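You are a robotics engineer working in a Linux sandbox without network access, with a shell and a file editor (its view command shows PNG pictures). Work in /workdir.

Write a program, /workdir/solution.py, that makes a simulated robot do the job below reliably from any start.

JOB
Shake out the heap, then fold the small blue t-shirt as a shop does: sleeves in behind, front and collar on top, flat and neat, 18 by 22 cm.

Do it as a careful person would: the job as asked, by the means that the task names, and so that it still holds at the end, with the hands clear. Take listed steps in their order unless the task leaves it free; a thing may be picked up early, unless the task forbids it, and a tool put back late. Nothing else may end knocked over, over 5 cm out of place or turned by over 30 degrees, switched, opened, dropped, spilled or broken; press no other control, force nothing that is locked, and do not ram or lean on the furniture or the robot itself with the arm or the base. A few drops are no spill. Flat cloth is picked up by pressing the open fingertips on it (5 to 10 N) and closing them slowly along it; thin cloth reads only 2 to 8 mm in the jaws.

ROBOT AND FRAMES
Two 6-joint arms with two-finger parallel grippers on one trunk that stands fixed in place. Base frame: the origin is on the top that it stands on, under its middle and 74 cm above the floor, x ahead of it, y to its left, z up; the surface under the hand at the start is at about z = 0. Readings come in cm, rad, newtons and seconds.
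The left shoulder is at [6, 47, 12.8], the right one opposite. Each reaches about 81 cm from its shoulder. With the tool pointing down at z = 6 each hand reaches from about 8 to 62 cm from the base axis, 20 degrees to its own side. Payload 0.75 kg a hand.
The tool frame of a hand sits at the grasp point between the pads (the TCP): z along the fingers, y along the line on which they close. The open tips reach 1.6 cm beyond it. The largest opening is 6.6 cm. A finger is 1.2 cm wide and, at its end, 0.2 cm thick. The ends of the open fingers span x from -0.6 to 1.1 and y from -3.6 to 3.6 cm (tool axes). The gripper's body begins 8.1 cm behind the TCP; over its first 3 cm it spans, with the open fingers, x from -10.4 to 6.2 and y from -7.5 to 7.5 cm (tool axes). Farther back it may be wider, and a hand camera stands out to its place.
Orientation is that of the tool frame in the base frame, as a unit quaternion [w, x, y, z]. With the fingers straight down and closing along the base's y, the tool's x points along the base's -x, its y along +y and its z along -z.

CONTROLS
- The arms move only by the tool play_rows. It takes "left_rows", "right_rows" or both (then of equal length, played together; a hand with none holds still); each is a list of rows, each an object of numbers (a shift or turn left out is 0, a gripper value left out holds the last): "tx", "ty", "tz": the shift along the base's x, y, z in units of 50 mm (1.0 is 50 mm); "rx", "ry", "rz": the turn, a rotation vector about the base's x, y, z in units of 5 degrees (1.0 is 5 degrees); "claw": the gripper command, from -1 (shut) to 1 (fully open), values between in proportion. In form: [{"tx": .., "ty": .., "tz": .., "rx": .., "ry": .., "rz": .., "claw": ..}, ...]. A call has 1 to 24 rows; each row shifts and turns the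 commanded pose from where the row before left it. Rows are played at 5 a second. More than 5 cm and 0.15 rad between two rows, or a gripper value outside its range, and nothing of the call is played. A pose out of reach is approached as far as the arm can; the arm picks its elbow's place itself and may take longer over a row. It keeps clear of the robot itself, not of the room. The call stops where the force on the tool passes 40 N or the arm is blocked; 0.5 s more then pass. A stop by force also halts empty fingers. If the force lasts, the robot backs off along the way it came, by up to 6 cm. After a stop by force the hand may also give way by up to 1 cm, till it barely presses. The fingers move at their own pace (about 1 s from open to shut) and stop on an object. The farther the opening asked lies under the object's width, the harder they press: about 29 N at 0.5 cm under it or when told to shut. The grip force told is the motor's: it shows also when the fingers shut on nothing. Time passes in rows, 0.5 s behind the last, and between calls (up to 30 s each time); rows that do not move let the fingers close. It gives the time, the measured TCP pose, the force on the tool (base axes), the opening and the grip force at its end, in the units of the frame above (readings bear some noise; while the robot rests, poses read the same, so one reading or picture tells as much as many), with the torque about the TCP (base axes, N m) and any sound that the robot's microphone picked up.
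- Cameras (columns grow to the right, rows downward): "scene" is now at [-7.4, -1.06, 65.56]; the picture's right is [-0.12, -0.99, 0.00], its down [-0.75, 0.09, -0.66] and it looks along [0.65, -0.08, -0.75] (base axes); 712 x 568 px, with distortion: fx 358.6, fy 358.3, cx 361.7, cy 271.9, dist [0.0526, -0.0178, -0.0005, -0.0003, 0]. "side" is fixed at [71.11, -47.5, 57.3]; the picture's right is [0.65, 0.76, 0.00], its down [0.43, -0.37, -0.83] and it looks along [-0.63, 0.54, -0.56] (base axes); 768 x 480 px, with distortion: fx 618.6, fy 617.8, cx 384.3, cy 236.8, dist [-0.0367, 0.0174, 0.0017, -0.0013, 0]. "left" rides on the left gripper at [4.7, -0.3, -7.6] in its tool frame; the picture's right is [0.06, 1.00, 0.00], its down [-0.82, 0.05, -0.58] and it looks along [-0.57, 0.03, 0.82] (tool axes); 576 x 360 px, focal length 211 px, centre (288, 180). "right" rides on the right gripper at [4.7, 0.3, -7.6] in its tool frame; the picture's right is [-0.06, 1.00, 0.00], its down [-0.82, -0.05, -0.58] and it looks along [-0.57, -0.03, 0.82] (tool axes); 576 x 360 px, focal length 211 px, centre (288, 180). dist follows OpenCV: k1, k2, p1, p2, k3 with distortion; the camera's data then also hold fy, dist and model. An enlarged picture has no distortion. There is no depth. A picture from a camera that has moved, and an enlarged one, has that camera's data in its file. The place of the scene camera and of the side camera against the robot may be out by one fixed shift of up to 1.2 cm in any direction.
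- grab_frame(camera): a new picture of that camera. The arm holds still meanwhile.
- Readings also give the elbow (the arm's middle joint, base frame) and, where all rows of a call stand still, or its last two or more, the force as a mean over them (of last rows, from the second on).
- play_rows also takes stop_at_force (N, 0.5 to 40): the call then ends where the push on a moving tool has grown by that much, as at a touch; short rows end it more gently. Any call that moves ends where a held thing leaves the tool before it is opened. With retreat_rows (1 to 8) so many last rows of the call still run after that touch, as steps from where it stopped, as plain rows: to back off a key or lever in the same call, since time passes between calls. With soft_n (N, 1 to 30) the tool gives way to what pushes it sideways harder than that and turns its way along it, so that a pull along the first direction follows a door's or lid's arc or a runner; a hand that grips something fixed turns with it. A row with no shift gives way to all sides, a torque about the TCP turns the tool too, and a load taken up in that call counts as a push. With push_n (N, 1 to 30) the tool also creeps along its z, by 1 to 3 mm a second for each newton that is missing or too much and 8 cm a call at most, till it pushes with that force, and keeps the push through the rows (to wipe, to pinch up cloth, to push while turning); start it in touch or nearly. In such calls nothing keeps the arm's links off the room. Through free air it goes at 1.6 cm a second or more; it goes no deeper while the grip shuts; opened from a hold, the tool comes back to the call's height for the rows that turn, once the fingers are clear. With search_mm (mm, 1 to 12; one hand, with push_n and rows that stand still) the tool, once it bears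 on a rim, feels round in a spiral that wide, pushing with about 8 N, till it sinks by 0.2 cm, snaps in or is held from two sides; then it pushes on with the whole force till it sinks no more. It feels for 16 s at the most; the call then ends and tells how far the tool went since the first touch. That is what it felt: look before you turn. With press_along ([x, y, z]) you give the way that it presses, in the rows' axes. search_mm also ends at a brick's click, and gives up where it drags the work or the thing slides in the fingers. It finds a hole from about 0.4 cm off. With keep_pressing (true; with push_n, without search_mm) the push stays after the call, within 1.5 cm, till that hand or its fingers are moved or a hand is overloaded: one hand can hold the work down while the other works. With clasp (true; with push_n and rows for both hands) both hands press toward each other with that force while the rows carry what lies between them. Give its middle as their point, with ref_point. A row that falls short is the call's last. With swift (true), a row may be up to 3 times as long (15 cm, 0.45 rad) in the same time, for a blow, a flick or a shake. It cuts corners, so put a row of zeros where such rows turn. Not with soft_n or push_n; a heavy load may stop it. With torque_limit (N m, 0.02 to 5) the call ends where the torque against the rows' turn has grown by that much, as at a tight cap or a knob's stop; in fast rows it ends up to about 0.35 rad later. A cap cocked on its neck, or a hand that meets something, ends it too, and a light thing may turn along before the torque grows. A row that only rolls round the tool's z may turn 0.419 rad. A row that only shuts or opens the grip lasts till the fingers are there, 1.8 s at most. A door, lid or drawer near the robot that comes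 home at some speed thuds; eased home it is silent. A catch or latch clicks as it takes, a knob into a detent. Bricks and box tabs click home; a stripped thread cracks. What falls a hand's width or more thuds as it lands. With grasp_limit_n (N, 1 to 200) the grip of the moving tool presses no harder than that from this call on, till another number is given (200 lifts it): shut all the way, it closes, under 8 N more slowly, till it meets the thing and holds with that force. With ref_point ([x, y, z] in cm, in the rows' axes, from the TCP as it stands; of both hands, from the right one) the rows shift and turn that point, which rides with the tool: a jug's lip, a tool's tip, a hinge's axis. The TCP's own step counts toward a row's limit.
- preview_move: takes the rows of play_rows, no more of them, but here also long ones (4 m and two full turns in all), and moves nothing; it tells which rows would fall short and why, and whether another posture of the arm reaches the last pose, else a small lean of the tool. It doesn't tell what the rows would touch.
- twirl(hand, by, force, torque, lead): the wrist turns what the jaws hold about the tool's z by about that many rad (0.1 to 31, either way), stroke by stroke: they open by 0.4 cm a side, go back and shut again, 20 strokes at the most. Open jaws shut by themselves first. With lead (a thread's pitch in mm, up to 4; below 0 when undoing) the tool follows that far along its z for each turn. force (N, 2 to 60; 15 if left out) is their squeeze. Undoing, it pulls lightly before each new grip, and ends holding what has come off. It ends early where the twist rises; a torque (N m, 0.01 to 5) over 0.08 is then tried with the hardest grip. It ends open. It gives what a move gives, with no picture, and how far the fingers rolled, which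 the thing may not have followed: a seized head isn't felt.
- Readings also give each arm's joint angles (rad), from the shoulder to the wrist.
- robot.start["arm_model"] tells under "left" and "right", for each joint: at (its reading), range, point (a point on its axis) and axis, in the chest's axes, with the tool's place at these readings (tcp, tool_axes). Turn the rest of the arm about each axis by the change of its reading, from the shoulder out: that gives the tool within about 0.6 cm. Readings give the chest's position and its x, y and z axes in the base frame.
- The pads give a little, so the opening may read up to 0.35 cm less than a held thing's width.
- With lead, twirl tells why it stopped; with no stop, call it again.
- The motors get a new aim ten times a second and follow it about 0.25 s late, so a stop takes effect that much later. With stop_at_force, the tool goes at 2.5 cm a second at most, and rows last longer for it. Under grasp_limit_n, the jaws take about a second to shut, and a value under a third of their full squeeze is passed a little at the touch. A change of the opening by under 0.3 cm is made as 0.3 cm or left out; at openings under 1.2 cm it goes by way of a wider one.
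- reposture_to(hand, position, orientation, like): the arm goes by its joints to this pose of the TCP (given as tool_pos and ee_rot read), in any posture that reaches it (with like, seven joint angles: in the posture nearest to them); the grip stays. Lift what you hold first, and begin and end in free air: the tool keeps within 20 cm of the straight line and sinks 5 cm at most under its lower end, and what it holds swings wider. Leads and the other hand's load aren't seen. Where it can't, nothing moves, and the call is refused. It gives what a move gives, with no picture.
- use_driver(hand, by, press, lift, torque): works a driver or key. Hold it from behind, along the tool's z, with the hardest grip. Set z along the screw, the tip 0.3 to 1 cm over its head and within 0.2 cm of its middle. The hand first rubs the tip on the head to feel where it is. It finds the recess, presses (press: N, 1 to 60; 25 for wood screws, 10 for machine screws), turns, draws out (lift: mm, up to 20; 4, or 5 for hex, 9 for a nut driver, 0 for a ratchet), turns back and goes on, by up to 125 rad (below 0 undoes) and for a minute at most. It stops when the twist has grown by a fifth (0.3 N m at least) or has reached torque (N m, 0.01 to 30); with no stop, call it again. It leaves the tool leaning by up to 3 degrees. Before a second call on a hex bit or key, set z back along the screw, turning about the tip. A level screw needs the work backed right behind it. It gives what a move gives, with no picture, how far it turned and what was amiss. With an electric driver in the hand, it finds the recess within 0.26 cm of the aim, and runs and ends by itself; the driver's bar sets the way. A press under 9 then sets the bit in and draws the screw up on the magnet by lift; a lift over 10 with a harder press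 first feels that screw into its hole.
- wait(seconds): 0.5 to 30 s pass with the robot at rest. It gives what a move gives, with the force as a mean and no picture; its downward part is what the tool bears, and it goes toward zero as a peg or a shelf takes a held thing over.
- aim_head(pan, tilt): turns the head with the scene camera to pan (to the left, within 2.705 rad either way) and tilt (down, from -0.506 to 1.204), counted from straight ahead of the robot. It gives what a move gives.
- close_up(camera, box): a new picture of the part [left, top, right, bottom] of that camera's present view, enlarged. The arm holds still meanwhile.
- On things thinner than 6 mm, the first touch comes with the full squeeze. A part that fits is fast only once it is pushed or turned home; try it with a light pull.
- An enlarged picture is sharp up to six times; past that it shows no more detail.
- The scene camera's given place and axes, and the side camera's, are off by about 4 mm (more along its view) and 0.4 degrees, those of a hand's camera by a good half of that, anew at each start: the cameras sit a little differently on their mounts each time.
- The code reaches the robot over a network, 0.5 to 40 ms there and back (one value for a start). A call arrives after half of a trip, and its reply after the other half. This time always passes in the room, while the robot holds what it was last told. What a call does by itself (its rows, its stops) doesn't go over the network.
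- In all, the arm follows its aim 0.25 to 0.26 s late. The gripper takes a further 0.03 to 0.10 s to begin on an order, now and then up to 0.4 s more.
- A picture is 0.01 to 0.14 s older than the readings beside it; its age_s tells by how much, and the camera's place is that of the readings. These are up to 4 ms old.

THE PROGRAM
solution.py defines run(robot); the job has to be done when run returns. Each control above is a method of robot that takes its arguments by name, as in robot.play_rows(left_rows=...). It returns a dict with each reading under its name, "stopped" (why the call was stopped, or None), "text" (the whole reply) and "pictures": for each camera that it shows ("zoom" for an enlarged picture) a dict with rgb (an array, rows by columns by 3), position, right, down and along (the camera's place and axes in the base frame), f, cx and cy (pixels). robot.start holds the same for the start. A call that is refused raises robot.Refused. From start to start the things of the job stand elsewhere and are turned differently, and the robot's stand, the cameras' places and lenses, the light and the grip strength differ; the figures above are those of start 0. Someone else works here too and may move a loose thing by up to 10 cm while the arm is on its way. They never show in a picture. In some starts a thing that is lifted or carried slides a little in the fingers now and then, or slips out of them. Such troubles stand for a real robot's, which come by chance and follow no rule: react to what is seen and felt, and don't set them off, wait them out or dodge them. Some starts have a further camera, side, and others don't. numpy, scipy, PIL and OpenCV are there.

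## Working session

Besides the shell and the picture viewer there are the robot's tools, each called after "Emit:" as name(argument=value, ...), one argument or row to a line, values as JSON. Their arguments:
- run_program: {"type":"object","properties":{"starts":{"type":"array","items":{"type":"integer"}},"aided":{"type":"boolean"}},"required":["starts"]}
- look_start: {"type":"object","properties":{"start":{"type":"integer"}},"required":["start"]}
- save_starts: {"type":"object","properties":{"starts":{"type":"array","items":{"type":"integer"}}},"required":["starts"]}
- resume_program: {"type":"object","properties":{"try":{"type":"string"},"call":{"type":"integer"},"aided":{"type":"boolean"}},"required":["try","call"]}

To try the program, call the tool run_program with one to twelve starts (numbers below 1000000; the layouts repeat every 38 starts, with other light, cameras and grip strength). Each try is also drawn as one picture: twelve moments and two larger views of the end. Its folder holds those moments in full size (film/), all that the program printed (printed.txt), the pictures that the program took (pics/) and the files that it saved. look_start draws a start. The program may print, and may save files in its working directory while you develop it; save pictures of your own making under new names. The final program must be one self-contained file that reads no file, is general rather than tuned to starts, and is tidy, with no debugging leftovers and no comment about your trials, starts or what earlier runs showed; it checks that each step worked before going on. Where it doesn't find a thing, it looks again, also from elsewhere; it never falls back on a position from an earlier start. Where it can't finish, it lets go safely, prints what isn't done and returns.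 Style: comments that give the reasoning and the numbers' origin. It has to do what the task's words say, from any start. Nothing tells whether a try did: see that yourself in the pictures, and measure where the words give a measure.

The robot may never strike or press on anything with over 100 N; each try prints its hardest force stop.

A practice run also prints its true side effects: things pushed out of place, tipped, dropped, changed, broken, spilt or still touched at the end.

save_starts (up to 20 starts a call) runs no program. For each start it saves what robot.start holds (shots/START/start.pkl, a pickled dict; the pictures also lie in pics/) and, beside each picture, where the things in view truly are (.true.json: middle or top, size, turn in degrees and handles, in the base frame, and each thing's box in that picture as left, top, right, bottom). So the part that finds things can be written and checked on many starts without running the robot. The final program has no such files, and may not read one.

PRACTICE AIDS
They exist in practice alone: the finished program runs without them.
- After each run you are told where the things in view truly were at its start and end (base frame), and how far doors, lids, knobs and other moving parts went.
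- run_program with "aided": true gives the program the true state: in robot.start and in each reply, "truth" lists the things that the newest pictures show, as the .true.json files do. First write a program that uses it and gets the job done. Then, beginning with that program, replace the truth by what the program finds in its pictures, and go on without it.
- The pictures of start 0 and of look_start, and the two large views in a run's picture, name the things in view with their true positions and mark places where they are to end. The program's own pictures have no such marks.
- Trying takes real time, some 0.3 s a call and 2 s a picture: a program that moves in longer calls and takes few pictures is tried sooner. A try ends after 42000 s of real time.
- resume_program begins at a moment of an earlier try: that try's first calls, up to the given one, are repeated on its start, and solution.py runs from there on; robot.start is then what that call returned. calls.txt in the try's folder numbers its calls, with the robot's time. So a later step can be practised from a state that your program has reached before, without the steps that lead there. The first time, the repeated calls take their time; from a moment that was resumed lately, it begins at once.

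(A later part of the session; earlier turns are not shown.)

View /workdir/v/steps1.png

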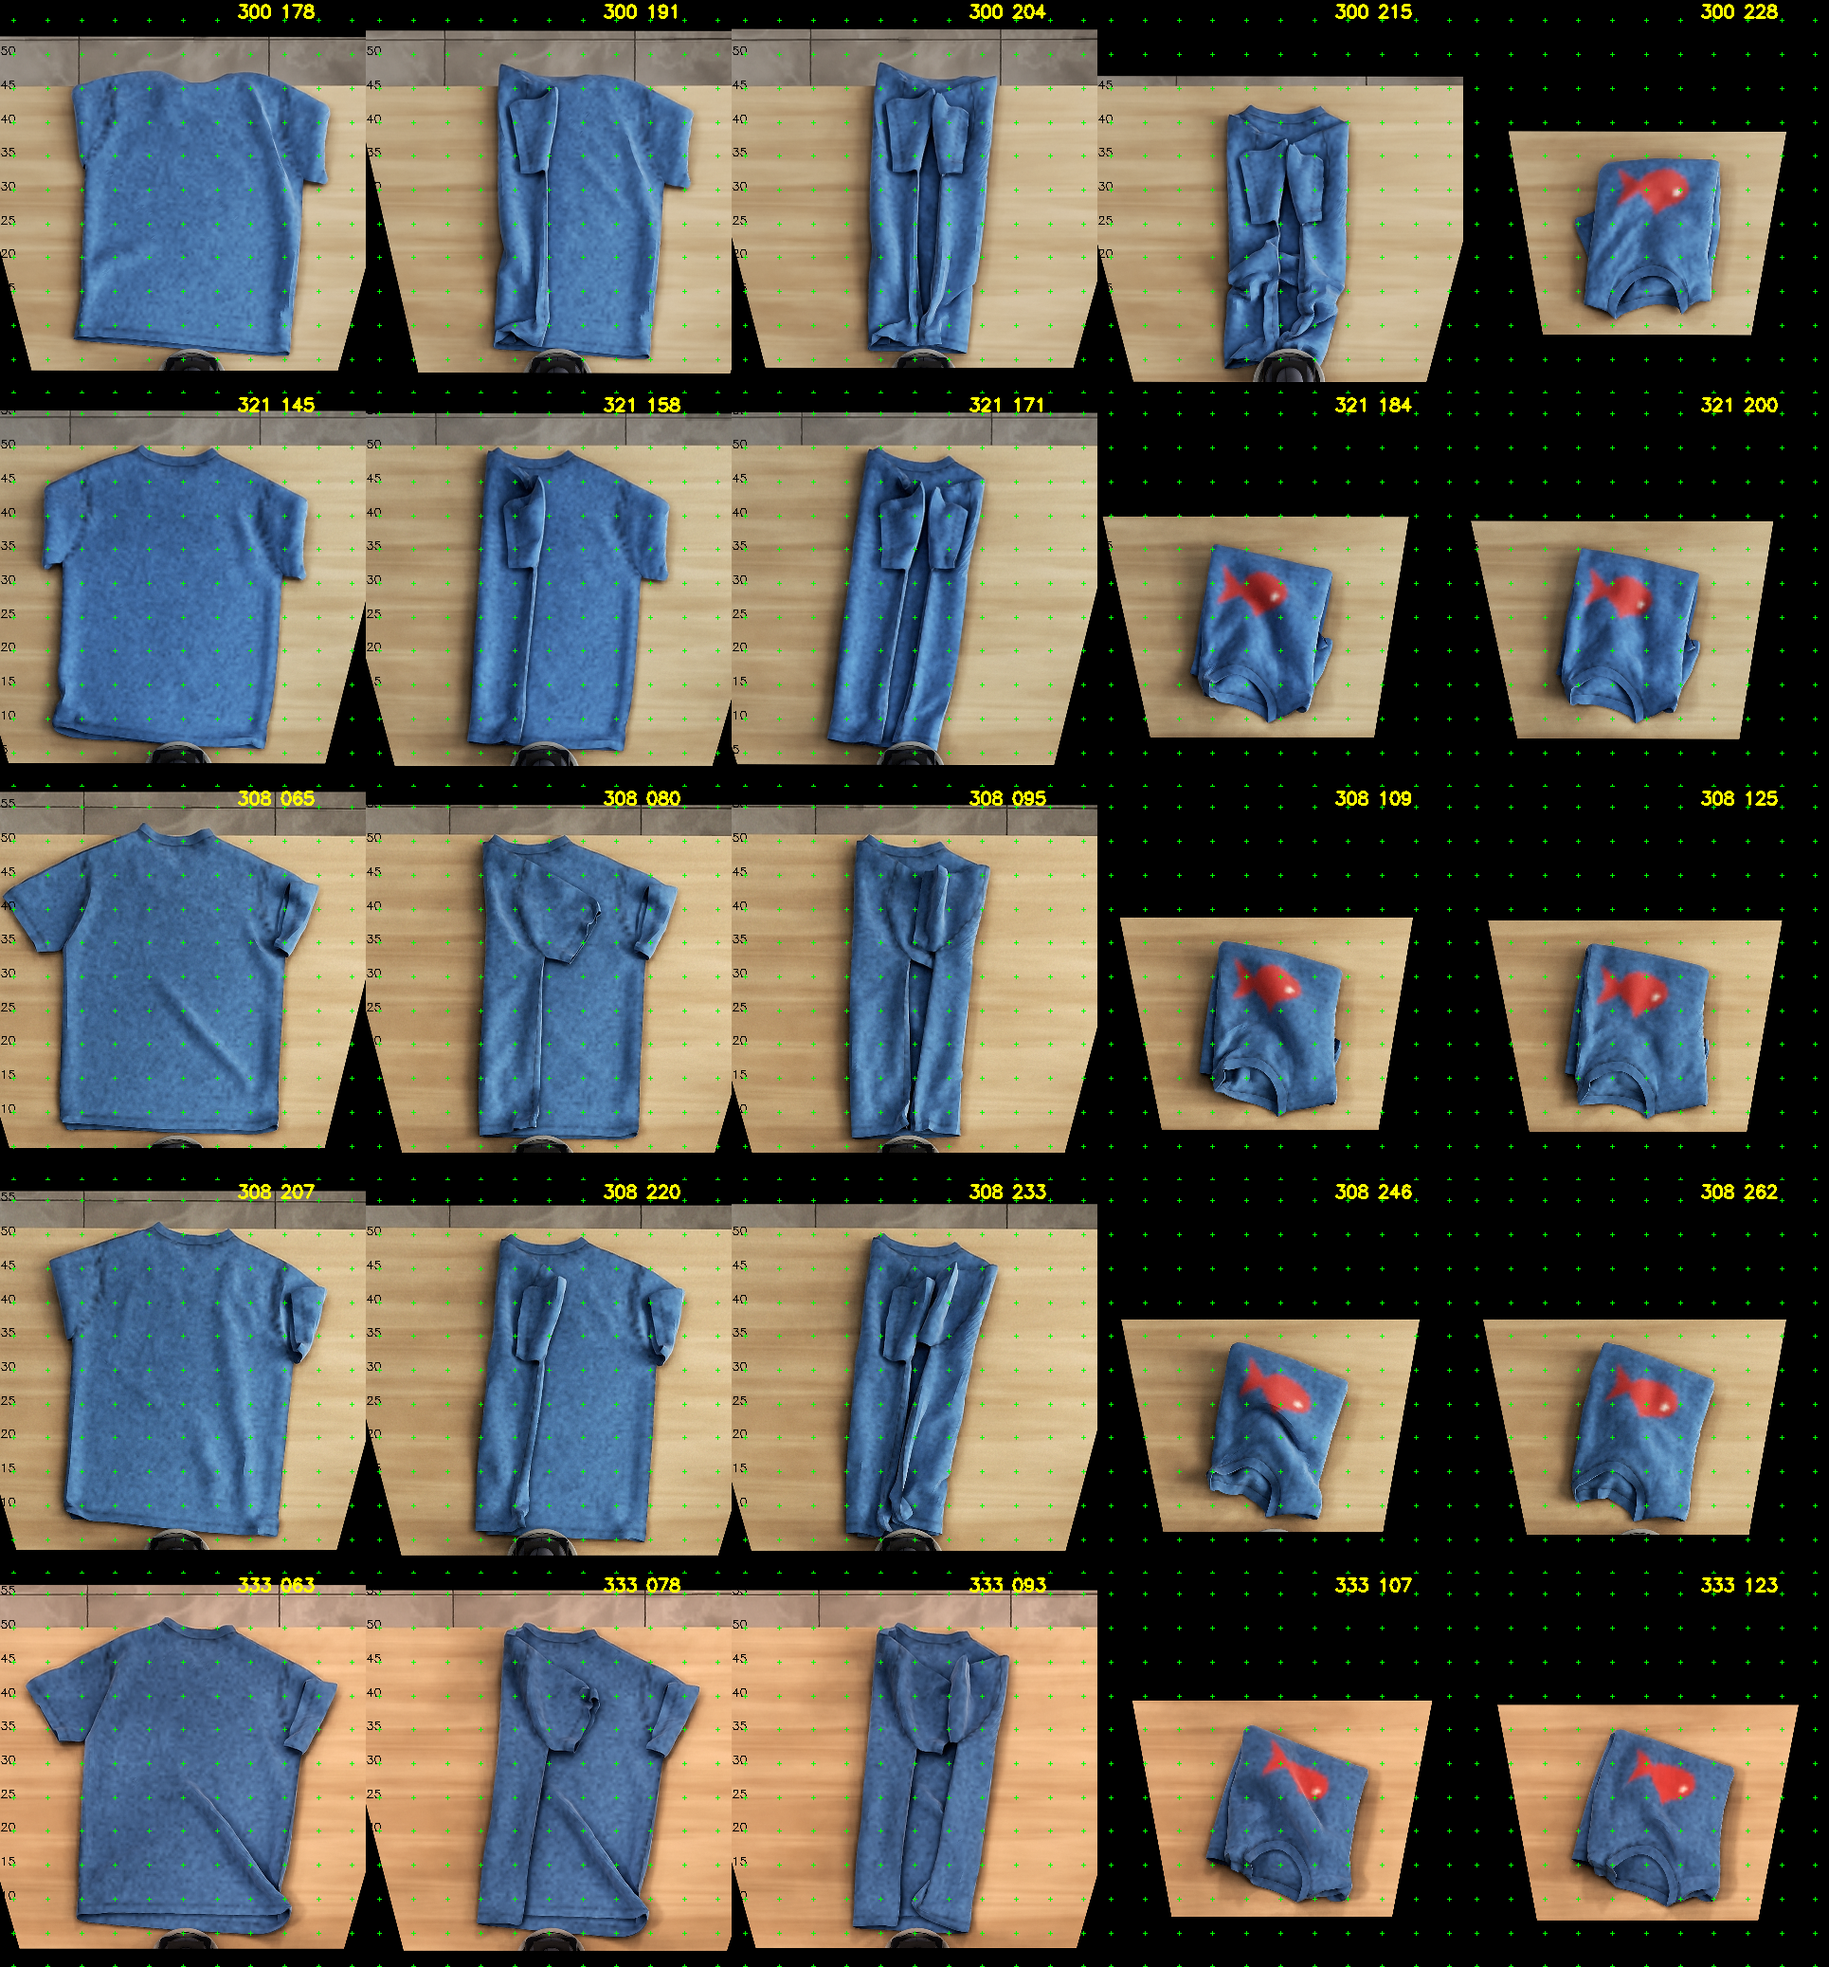

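View /workdir/v/steps.png

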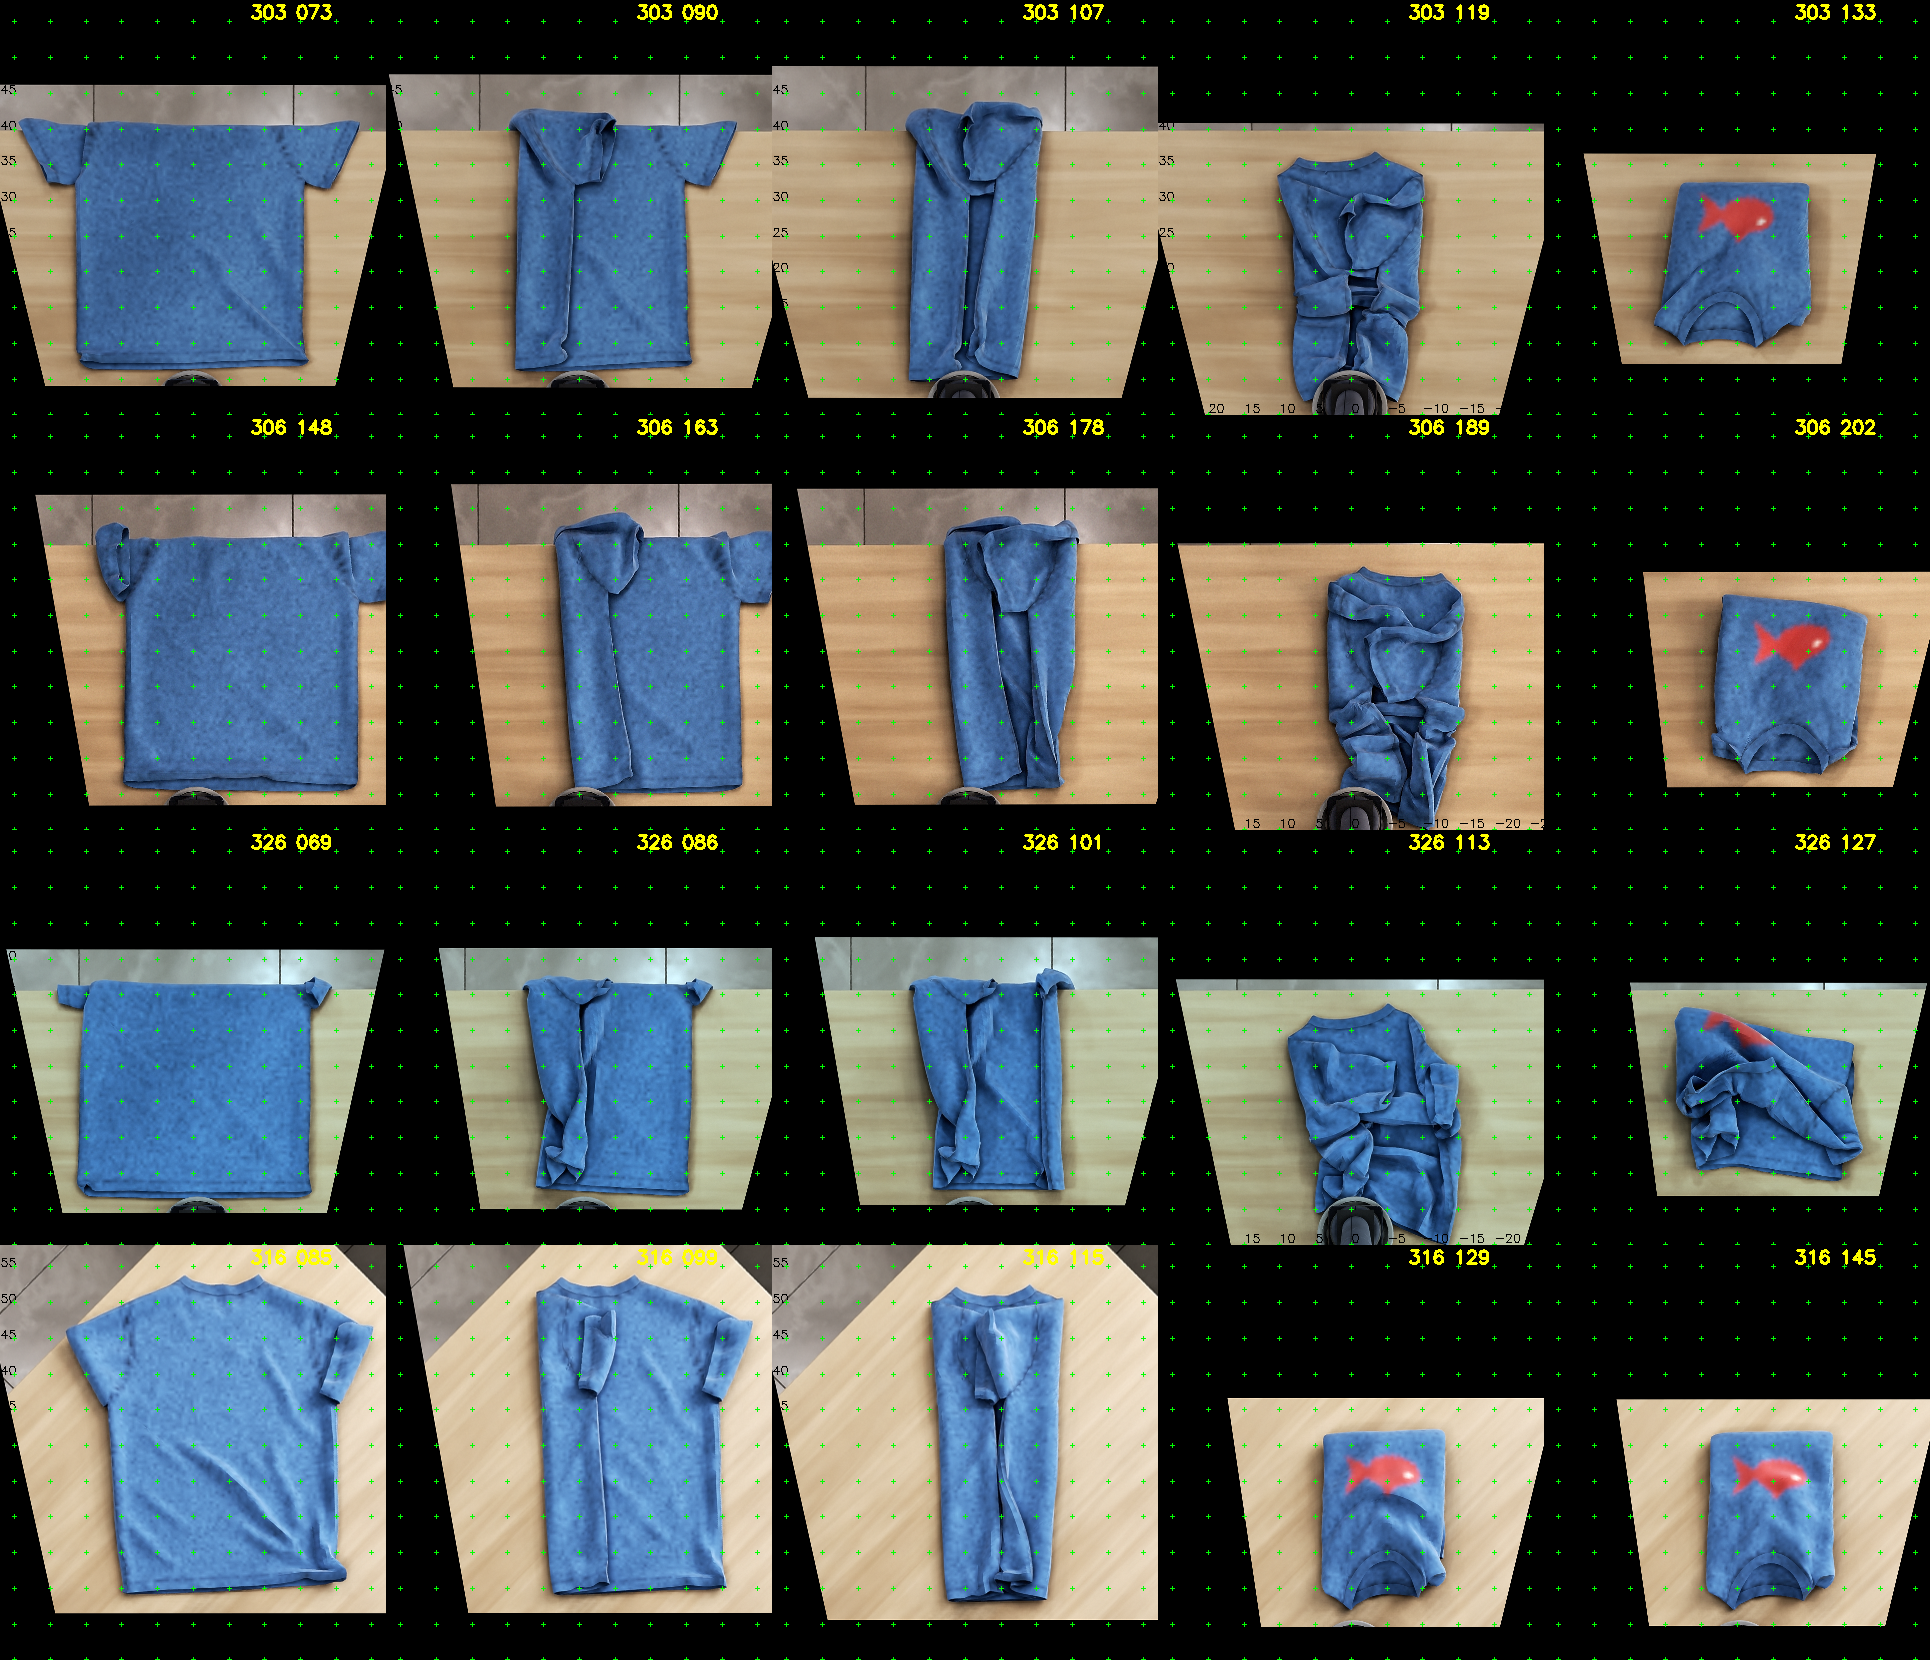

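```bash
cd /workdir && wc -l src/main.py && sed -n 1,420p src/main.py
```

```text
1103 src/main.py
"""Shake out a heaped T-shirt and fold it as a shop does."""
from collections import namedtuple

import cv2
import numpy as np
from scipy import ndimage
from scipy.spatial.transform import Rotation

V = {}  #DEV
def LOG(*a):  #DEV
    with open("log.txt", "a") as f:  #DEV
        print(*[np.round(x, 2).tolist() if isinstance(x, (np.ndarray, float, np.floating)) else x for x in a], file=f)  #DEV

BODY, LENGTH = 31.5, 43.5
WIDE, LONG = 18.0, 22.0

HANDS = ("left", "right")
SIDE = {"left": 1, "right": -1}
HAND = {1: "left", -1: "right"}
UP = np.array([0.0, 0.0, 1.0])


class Mishap(Exception):
    """A step did not work; the hands let go and the shirt is looked at afresh."""


# ---------------------------------------------------------------- geometry

def norm(v):
    return np.linalg.norm(v, axis=-1)


def unit(v):
    return v / np.maximum(norm(v), 1e-9)[..., None]


def wrap(angle):
    return (angle + np.pi) % (2 * np.pi) - np.pi


def bearing(v):
    return np.arctan2(v[..., 1], v[..., 0])


def flat(angle):
    return np.stack([np.cos(angle), np.sin(angle), np.zeros_like(angle)], -1)


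def level(point, z):
    return np.array([point[0], point[1], z], float)


def spin(vectors):
    vectors = np.asarray(vectors, float)
    return Rotation.from_rotvec(vectors.reshape(-1, 3)).as_matrix().reshape(vectors.shape + (3,))


def turns_between(matrices):
    return Rotation.from_matrix(matrices[1:] @ matrices[:-1].transpose(0, 2, 1)).as_rotvec()


def mesh(*axes):
    return np.meshgrid(*axes, indexing="ij")


def arch(start, end, rise):
    """Places along half an ellipse whose height is that share of its length."""
    t = np.linspace(0, np.pi, 13)[1:, None]
    return start + (end - start) * (1 - np.cos(t)) / 2 + rise * norm(end - start) * np.sin(t) * UP


class Frame:
    """Axes on the table: u runs from the hem toward the collar, w to its left."""

    def __init__(self, origin, angle):
        self.origin, self.angle = level(origin, 0), float(angle)
        self.u, self.w = flat(self.angle), flat(self.angle + np.pi / 2)

    def at(self, u, w, z=0.0):
        u, w, z = (np.asarray(a, float)[..., None] for a in (u, w, z))
        return self.origin + u * self.u + w * self.w + z * UP

    def of(self, points):
        return (points - self.origin) @ self.u, (points - self.origin) @ self.w


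# ---------------------------------------------------------------- the arms

SHOULDER = {h: np.array([6.0, 47.0 * SIDE[h], 12.8]) for h in HANDS}
UPPER, FORE, WRIST, FINGER = 30.6, 30.0, 20.0, 1.6
DOWN = np.diag([-1.0, 1.0, -1.0])
GRIPPER = np.array([[0, 0, -1.6, 1.2], [0, 0, -4.6, 2.6], [0, -2.5, -7.6, 2.5], [0, 2.5, -7.6, 2.5],
                    [0, -5.2, -11.4, 2.8], [0, 5.2, -11.4, 2.8], [0, 0, -11.6, 4], [-7.6, 0, -12.6, 3.6],
                    [4.2, 0, -10.6, 2.4], [0, 0, -16.6, 3.8], [0, 0, -21.6, 3.8]])
FIXTURES = np.array([[0, 0, 2, 5.5], [-0.8, 0, 8, 3.7], [-2, 0, 14, 3.6], [-3.3, 0, 20, 3.6], [-4.6, 0, 26, 3.6],
                     [-6, 0, 32, 3.6], [6, 47, 5, 9.5], [6, -47, 5, 9.5]])


def heading(hand, tip):
    return bearing(tip - SHOULDER[hand])


def posture(hand, tip, turn):
    """(how far a pose lies beyond the joints' ranges, the elbow's place)."""
    wrist = tip - (WRIST + FINGER) * turn[..., 2] - SHOULDER[hand]
    far, out = norm(wrist), flat(bearing(wrist))
    span = np.clip(far, 8, UPPER + FORE - 0.01)
    upper = np.arccos(wrist[..., 2] / far) - np.arccos((UPPER**2 + span**2 - FORE**2) / (2 * UPPER * span))
    elbow = UPPER * (np.sin(upper)[..., None] * out + np.cos(upper)[..., None] * UP)
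    fore, across = unit(wrist - elbow), np.cross(UP, out)
    along = lambda a, b: (a * b).sum(-1)
    pitch = np.arccos(np.clip(along(fore, turn[..., 2]), -1, 1))
    twist = np.arctan2(along(across, turn[..., 2]), along(np.cross(across, fore), turn[..., 2]))
    roll = np.arctan2(along(fore, turn[..., 1]), -along(fore, turn[..., 0]))
    beyond = [(far - 59.4) / WRIST, (14 - far) / WRIST, upper - 1.35, pitch - 2.1, 0.25 - pitch,
              abs(twist) - 2.0, abs(roll) - 2.5]
    return np.maximum(beyond, 0).sum(0), SHOULDER[hand] + elbow


def spheres(hand, tip, turn):
    """Balls (x, y, z, radius) that cover the gripper and the forearm."""
    centres = np.asarray(tip)[..., None, :] + GRIPPER[:, :3] @ np.swapaxes(turn, -1, -2)
    wrist, elbow = centres[..., -1:, :], posture(hand, tip, turn)[1][..., None, :]
    centres = np.concatenate([centres, wrist + np.linspace(1 / 6, 1, 6)[:, None] * (elbow - wrist)], -2)
    radii = np.broadcast_to(np.r_[GRIPPER[:, 3], [3.8] * 6][:, None], centres.shape[:-1] + (1,))
    return np.concatenate([centres, radii], -1)


def gap(a, b):
    a, b = a[..., :, None, :], b[..., None, :, :]
    return (norm(a[..., :3] - b[..., :3]) - a[..., 3] - b[..., 3]).min((-1, -2))


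def join(angles):
    """The tool's turn from (tilt about x, tilt about y, yaw)."""
    angles = np.asarray(angles, float)
    return spin(angles * [1, 1, 0]) @ spin(angles * UP) @ DOWN


def split(hand, tip, turn):
    """The inverse of join, with the yaw on the side that the wrist can pass through."""
    tilt = unit(np.cross(turn[:, 2], UP)) * np.arccos(np.clip(-turn[2, 2], -1, 1))
    yaw, ahead = bearing(-(spin(-tilt) @ turn)[:, 0]), heading(hand, tip)
    return np.array([tilt[0], tilt[1], ahead + wrap(yaw - ahead)])


def within_reach(hand, tips, angles):
    """The turns for a path, each leaned in the arm's plane as little as its reach needs."""
    ahead, leans = heading(hand, tips), np.arange(-0.9, 1.5, 0.03)
    angles = np.c_[angles[:, :2], ahead + np.clip(angles[:, 2] - ahead, -2.4, 2.4)]
    turns = spin(flat(ahead - np.pi / 2)[:, None] * leans[:, None]) @ join(angles)[:, None]
    best = np.argmin(50 * posture(hand, tips[:, None], turns)[0] + abs(leans), 1)
    return turns[np.arange(len(tips)), best]


def best_turns(options, obstacles=FIXTURES):
    """(cost, turns) of the cheapest poses that are in reach and clear; options: hand -> (tip, turns, costs)."""
    kept = []
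    for hand, (tip, turns, costs) in options.items():
        balls = spheres(hand, tip, turns)
        fine = (posture(hand, tip, turns)[0] == 0) & (gap(balls, obstacles) > 1.2)
        fine &= (balls[:, 2:, 2] - balls[:, 2:, 3]).min(1) > 1
        order = np.flatnonzero(fine)[np.argsort(costs[fine])][:250]
        if not len(order):
            return np.inf, None
        kept.append((costs[order], turns[order], balls[order]))
    if len(kept) == 1:
        return kept[0][0][0], dict.fromkeys(options, kept[0][1][0])
    best, (costs, turns, balls) = (np.inf, None), kept[1]
    for cost, turn, own in zip(*kept[0]):
        if cost + costs[0] >= best[0]:
            break
        free = np.flatnonzero(gap(balls, own) > 2.4)
        if len(free) and cost + costs[free[0]] < best[0]:
            best = cost + costs[free[0]], dict(zip(options, (turn, turns[free[0]])))
    return best


Grip = namedtuple("Grip", "point closing inward opening finger later")


def tip_grip(corner, depth, opening):
    """The fingers stand astride a pointed end."""
    return Grip(corner.point + depth * corner.inward, bearing(corner.inward) + np.pi / 2, corner.inward, opening, np.zeros(3), 0.0)


def edge_grip(edge, across, depth, inward, later=0.0):
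    """One fingertip lands on the cloth, depth inside its edge, the other on the table beyond it."""
    opening = depth + 1.2
    return Grip(edge + (depth - opening / 2) * across, bearing(across), unit(inward), opening, opening / 2 * across, later)


def finger_of(grip, turns):
    """From the fingertips' middle to the one that lands on the cloth."""
    closing = turns[..., 1]
    return closing * np.copysign(norm(grip.finger), closing @ grip.finger)[..., None]


def spot_of(grip, turns):
    return (grip.point + grip.finger - finger_of(grip, turns)) * [1, 1, 0]


def plan_pinch(grips, obstacles):
    """Turns for pinching: both fingertips level, so the tool leans only about the closing line."""
    options = {}
    for hand, grip in grips.items():
        yaw, lean = (a.ravel() for a in mesh(np.radians(np.arange(0, 360, 15)), np.radians(np.arange(-48, 49, 4))))
        off = wrap(2 * yaw) / 2
        yaw = yaw + grip.closing + np.pi / 2
        turns = join(yaw[:, None] * UP) @ spin(lean[:, None] * [0, 1, 0])
        roll = wrap(yaw - heading(hand, grip.point))
        costs = 0.6 * off**2 + 1.5 * lean**2 + 0.03 * roll**2 + 0.06 * (roll + grip.later)**2
        radial = (grip.point - SHOULDER[hand]) * [1, 1, 0]
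        costs += 2 * (turns[..., 1] @ unit(radial))**2 * np.clip((36 - norm(radial)) / 8, 0, 1)
        spots = spot_of(grip, turns)
        high = posture(hand, spots + 4 * UP, turns)[0] == 0
        options[hand] = spots[high], turns[high], costs[high]
    return best_turns(options, obstacles)


def plan_carry(tips, wishes):
    """Turns near the wished ones for holding cloth at these places."""
    steps = np.stack([a.ravel() for a in mesh(*[np.arange(-0.9, 0.91, 0.15)] * 2, np.arange(-1.2, 1.21, 0.3))], -1)
    changes, costs = join(steps) @ DOWN, steps**2 @ [1, 1, 0.5]
    return best_turns({h: (tips[h], changes @ wishes[h], costs) for h in tips})[1] or wishes


Leg = namedtuple("Leg", "step tips turns openings", defaults=(None, None))
FAST, FREE, SAMPLES = 4.6, 8.0, 61


class Rig:
    """The robot, steered by the place of the fingertips."""

    def __init__(self, robot):
        self.robot, self.now, self.bias = robot, dict(robot.start), np.zeros(3)
        self.n = 0  #DEV

    def turn(self, hand):
        return Rotation.from_quat(np.roll(self.now[hand + "_ee_rot"], -1)).as_matrix()

    def tip(self, hand):
        return np.array(self.now[hand + "_tool_pos"]) + FINGER * self.turn(hand)[:, 2]

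    def holds(self, hand):
        return 0.02 < self.now[hand + "_gripper_width"] < 1.8 and self.now[hand + "_gripper_force"] > 1

    def play(self, rows, **options):
        for first in range(0, len(next(iter(rows.values()))), 24):
            self.now.update(self.robot.play_rows(**{h + "_rows": r[first:first + 24] for h, r in rows.items()}, **options))
            self.n += 1; r = self.now  #DEV
            LOG(f"  [{self.n}] t={r['t']} rows={len(next(iter(rows.values())))} stop={r['stopped']}", *[f"{h[0].upper()} {np.round(self.tip(h), 1).tolist()} F{r[h + '_contact_force']} w{r[h + '_gripper_width']} g{r[h + '_gripper_force']}" for h in rows])  #DEV
            for line in r["text"].split("\n"):  #DEV
                if not line.startswith(("t:", "left_", "right_", "chest", "head pan", "left joints", "right joints")): LOG("     |", line)  #DEV
            if self.now["stopped"]:
                return False
        return True

    def apart(self, tips, angles):
        """The turns along a stretch, whose places are bent aside where an arm would come too near the other or the post."""
        inner = np.minimum(6 - abs(np.linspace(-6, 6, SAMPLES)), 1)

        def shove(room):
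            lack = np.maximum(np.minimum(3.0, min(room[0], room[-1]) + 2 * inner) - room, 0)
            return (ndimage.gaussian_filter1d(ndimage.maximum_filter1d(lack, 15), 3) * inner)[:, None]

        for tries in range(4, -1, -1):
            turns = {h: within_reach(h, tips[h], angles[h]) for h in tips}
            poses = {h: (tips[h], turns[h]) if h in tips else (self.tip(h), self.turn(h)) for h in HANDS}
            balls = {h: spheres(h, *poses[h]) for h in HANDS}
            away = shove(gap(balls["left"], balls["right"])) * unit((poses["left"][0] - poses["right"][0]) * [1, 1, 0])
            bends = {h: SIDE[h] * away / len(tips) + shove(gap(balls[h], FIXTURES)) * flat(0.0) for h in tips}
            if not tries or max(abs(bend).max() for bend in bends.values()) < 0.2:
                return turns
            tips.update({h: tips[h] + bends[h] for h in tips})

    def move(self, *legs):
        """Follow the legs from the measured pose; False if the call was stopped."""
        hands, swift = list(legs[0].tips), any(leg.step > FAST for leg in legs)
        rows = {h: [] for h in hands}
        pose = {h: (self.tip(h), self.turn(h)) for h in hands}
        aim = {h: split(h, *pose[h]) for h in hands}
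        t = np.linspace(0, 1, SAMPLES)
        for leg in legs:
            tips, angles, paths, effort = {}, {}, {}, 0
            for h in hands:
                marks = np.vstack([pose[h][0], leg.tips[h]])
                tips[h] = np.stack([np.interp(t, np.linspace(0, 1, len(marks)), m) for m in marks.T], -1)
                start, aim[h] = aim[h], split(h, tips[h][-1], leg.turns[h]) if leg.turns else aim[h]
                angles[h] = start + t[:, None] * (aim[h] - start)
            for h, turns in self.apart(tips, angles).items():
                turns[0] = pose[h][1]
                paths[h], pose[h] = (tips[h] - FINGER * turns[..., 2], turns), (tips[h][-1], turns[-1])
                effort = np.maximum(effort, np.maximum(norm(np.diff(tips[h], axis=0)) / leg.step,
                                                       norm(turns_between(turns)) / (0.03 * max(leg.step, FAST))))
            effort = np.r_[0, np.cumsum(effort + 1e-6)]
            stops = np.interp(np.linspace(0, effort[-1], int(effort[-1] + 0.9) + 1), effort, np.arange(SAMPLES))
            stops = np.unique(np.r_[np.round(stops), SAMPLES - 1].astype(int))
            moves = {h: np.c_[np.diff(p[stops], axis=0), turns_between(r[stops])] for h, (p, r) in paths.items()}
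            parts = np.max([np.maximum(norm(m[:, :3]) / 4.99, norm(m[:, 3:]) / 0.149) for m in moves.values()], 0)
            parts = np.maximum(np.ceil(parts / (3 if swift else 1)), 1).astype(int)
            for h, m in moves.items():
                for step in np.repeat(m / parts[:, None], parts, 0):
                    row = dict(zip(("tx", "ty", "tz", "rx", "ry", "rz"), (np.r_[step[:3], np.degrees(step[3:])] / 5).tolist()))
                    rows[h].append({**row, "claw": leg.openings[h] / 3.3 - 1} if leg.openings else row)
        LOG("  to", *[pose[h][0] for h in hands])  #DEV
        return self.play(rows, swift=swift)

    def release(self, hands, opening=3.0):
        widths = {h: self.now[h + "_gripper_width"] for h in hands}
        shut = [h for h in hands if widths[h] < 1.8 or self.now[h + "_gripper_force"] > 3]
        if shut:
            self.play({h: [{"claw": min(max(opening, widths[h] + 1.5) / 3.3 - 1, 1)}] for h in shut})

    def press_and_shut(self, hands, rows):
        self.play({h: [{"tz": 0}] * rows + [{"claw": -1}] for h in hands}, push_n=6, press_along=[0, 0, -1], grasp_limit_n=18)

    def wait(self, seconds):
        self.now.update(self.robot.wait(seconds=seconds))
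        self.n += 1  #DEV

    def plan(self, grips):
        return plan_pinch(grips, np.vstack([FIXTURES] + [spheres(h, self.tip(h), self.turn(h)) for h in HANDS if h not in grips]))

    def head(self, pan, tilt):
        self.now.update(self.robot.aim_head(pan=pan, tilt=tilt))
        self.n += 1  #DEV

    def picture(self, camera="scene"):
        """A picture with the robot's own parts blacked out."""
        reply = self.robot.grab_frame(camera=camera)
        self.n += 1; LOG(f"  [{self.n}] pic", camera, reply.get("truth", "") if camera == "scene" else "")  #DEV
        shot = dict(reply["pictures"][camera])
        shot["rgb"] = rgb = np.array(shot["rgb"], np.uint8, order="C")
        if camera == "scene":
            shot["position"] = self.bias + shot["position"]
            for ball in np.vstack([spheres(h, self.tip(h), self.turn(h))[1:] for h in HANDS]):
                depth = (ball[:3] - shot["position"]) @ shot["along"]
                centre = tuple(int(c) for c in project(shot, ball[:3]))
                cv2.circle(rgb, centre, int(shot["f"] * (ball[3] + 0.5) / max(depth, 5)), (0, 0, 0), -1)
        else:
            half = self.now[camera + "_gripper_width"] / 2 * self.turn(camera)[:, 1]
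            for side in (1, -1):
                outline = np.array([[-6, -7], [120, 22], [400, 45], [400, 300], [45, 300]]) * [side, 1]
                cv2.fillPoly(rgb, [(project(shot, self.tip(camera) + side * half) + outline).astype(np.int32)], (0, 0, 0))
        return shot


# ---------------------------------------------------------------- seeing

CELL = 0.2
GRID = np.stack(mesh(np.arange(-12, 75, CELL), np.arange(-50, 50, CELL), [0.0]), -1)[:, :, 0]
NAP = 0.5 * UP


def project(shot, points):
    rays = points - np.asarray(shot["position"], float)
    depth = np.maximum(rays @ shot["along"], 1e-2)
    x, y = np.clip(rays @ shot["right"] / depth, -2, 2), np.clip(rays @ shot["down"] / depth, -2, 2)
    if shot.get("dist") is not None:
        k1, k2, p1, p2, k3 = shot["dist"]
        r2 = np.minimum(x * x + y * y, 2.5)
        stretch = 1 + k1 * r2 + k2 * r2**2 + k3 * r2**3
        x, y = (x * stretch + 2 * p1 * x * y + p2 * (r2 + 2 * x * x),
                y * stretch + p1 * (r2 + 2 * y * y) + 2 * p2 * x * y)
    return np.stack([shot["f"] * x + shot["cx"], shot.get("fy", shot["f"]) * y + shot["cy"]], -1)


def sample(shot, points):
    pixels = project(shot, points).astype(np.float32)
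    return cv2.remap(cv2.GaussianBlur(shot["rgb"], (0, 0), 0.6), pixels[..., 0], pixels[..., 1], cv2.INTER_LINEAR)


def largest(mask):
    labels, count = ndimage.label(mask)
    return labels == 1 + np.argmax(np.bincount(labels.ravel())[1:]) if count else mask


View = namedtuple("View", "cloth fish bare")


def is_blue(colours):
    r, g, b = np.moveaxis(colours.astype(float), -1, 0)
    return (b - r > np.minimum(0.3 * b + 4, 42)) & (g > r) & (b > g)


def is_bare(colours):
    return (colours[..., 0] > 45) & (colours[..., 0] >= 0.95 * colours[..., 2])


def see(shot, points=GRID + NAP):
    """What the picture shows at these points: the shirt, its red print, and what is surely not shirt."""
    colours = sample(shot, points)
    blue = ndimage.binary_opening(is_blue(colours))
    shirt = largest(ndimage.binary_closing(blue, iterations=2))
    hull = np.zeros(shirt.shape, np.uint8)
    if shirt.any():
        cv2.fillConvexPoly(hull, cv2.convexHull(cv2.findNonZero(shirt.astype(np.uint8))), 1)
    r, g, b = np.moveaxis(colours.astype(float), -1, 0)
    bright = r > 0.7 * b[shirt].sum() / max(shirt.sum(), 1)
    fish = ndimage.binary_opening((r - g > np.minimum(0.4 * r + 6, 45)) & (r > b + 30) & (b > g - 10) & bright) & (hull > 0)
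    shirt = ndimage.binary_fill_holes(largest(shirt | ndimage.binary_closing(shirt | fish, iterations=2)))
    return View(shirt, fish & shirt, ~shirt & is_bare(colours))


def area(mask):
    return mask.sum() * CELL**2


def covers(mask, points):
    cells = np.round((points - GRID[0, 0])[..., :2] / CELL).astype(int)
    return mask[tuple(np.moveaxis(np.clip(cells, 0, np.array(mask.shape) - 1), -1, 0))]


class Table:
    """The straight edges of the table ahead of the robot."""

    def __init__(self, shot):
        rays = Frame((0, 0), 0).origin + flat(np.radians(np.arange(-62, 63)))[:, None] * np.arange(12, 85, CELL)[:, None]
        colour = sample(shot, rays).astype(float)
```

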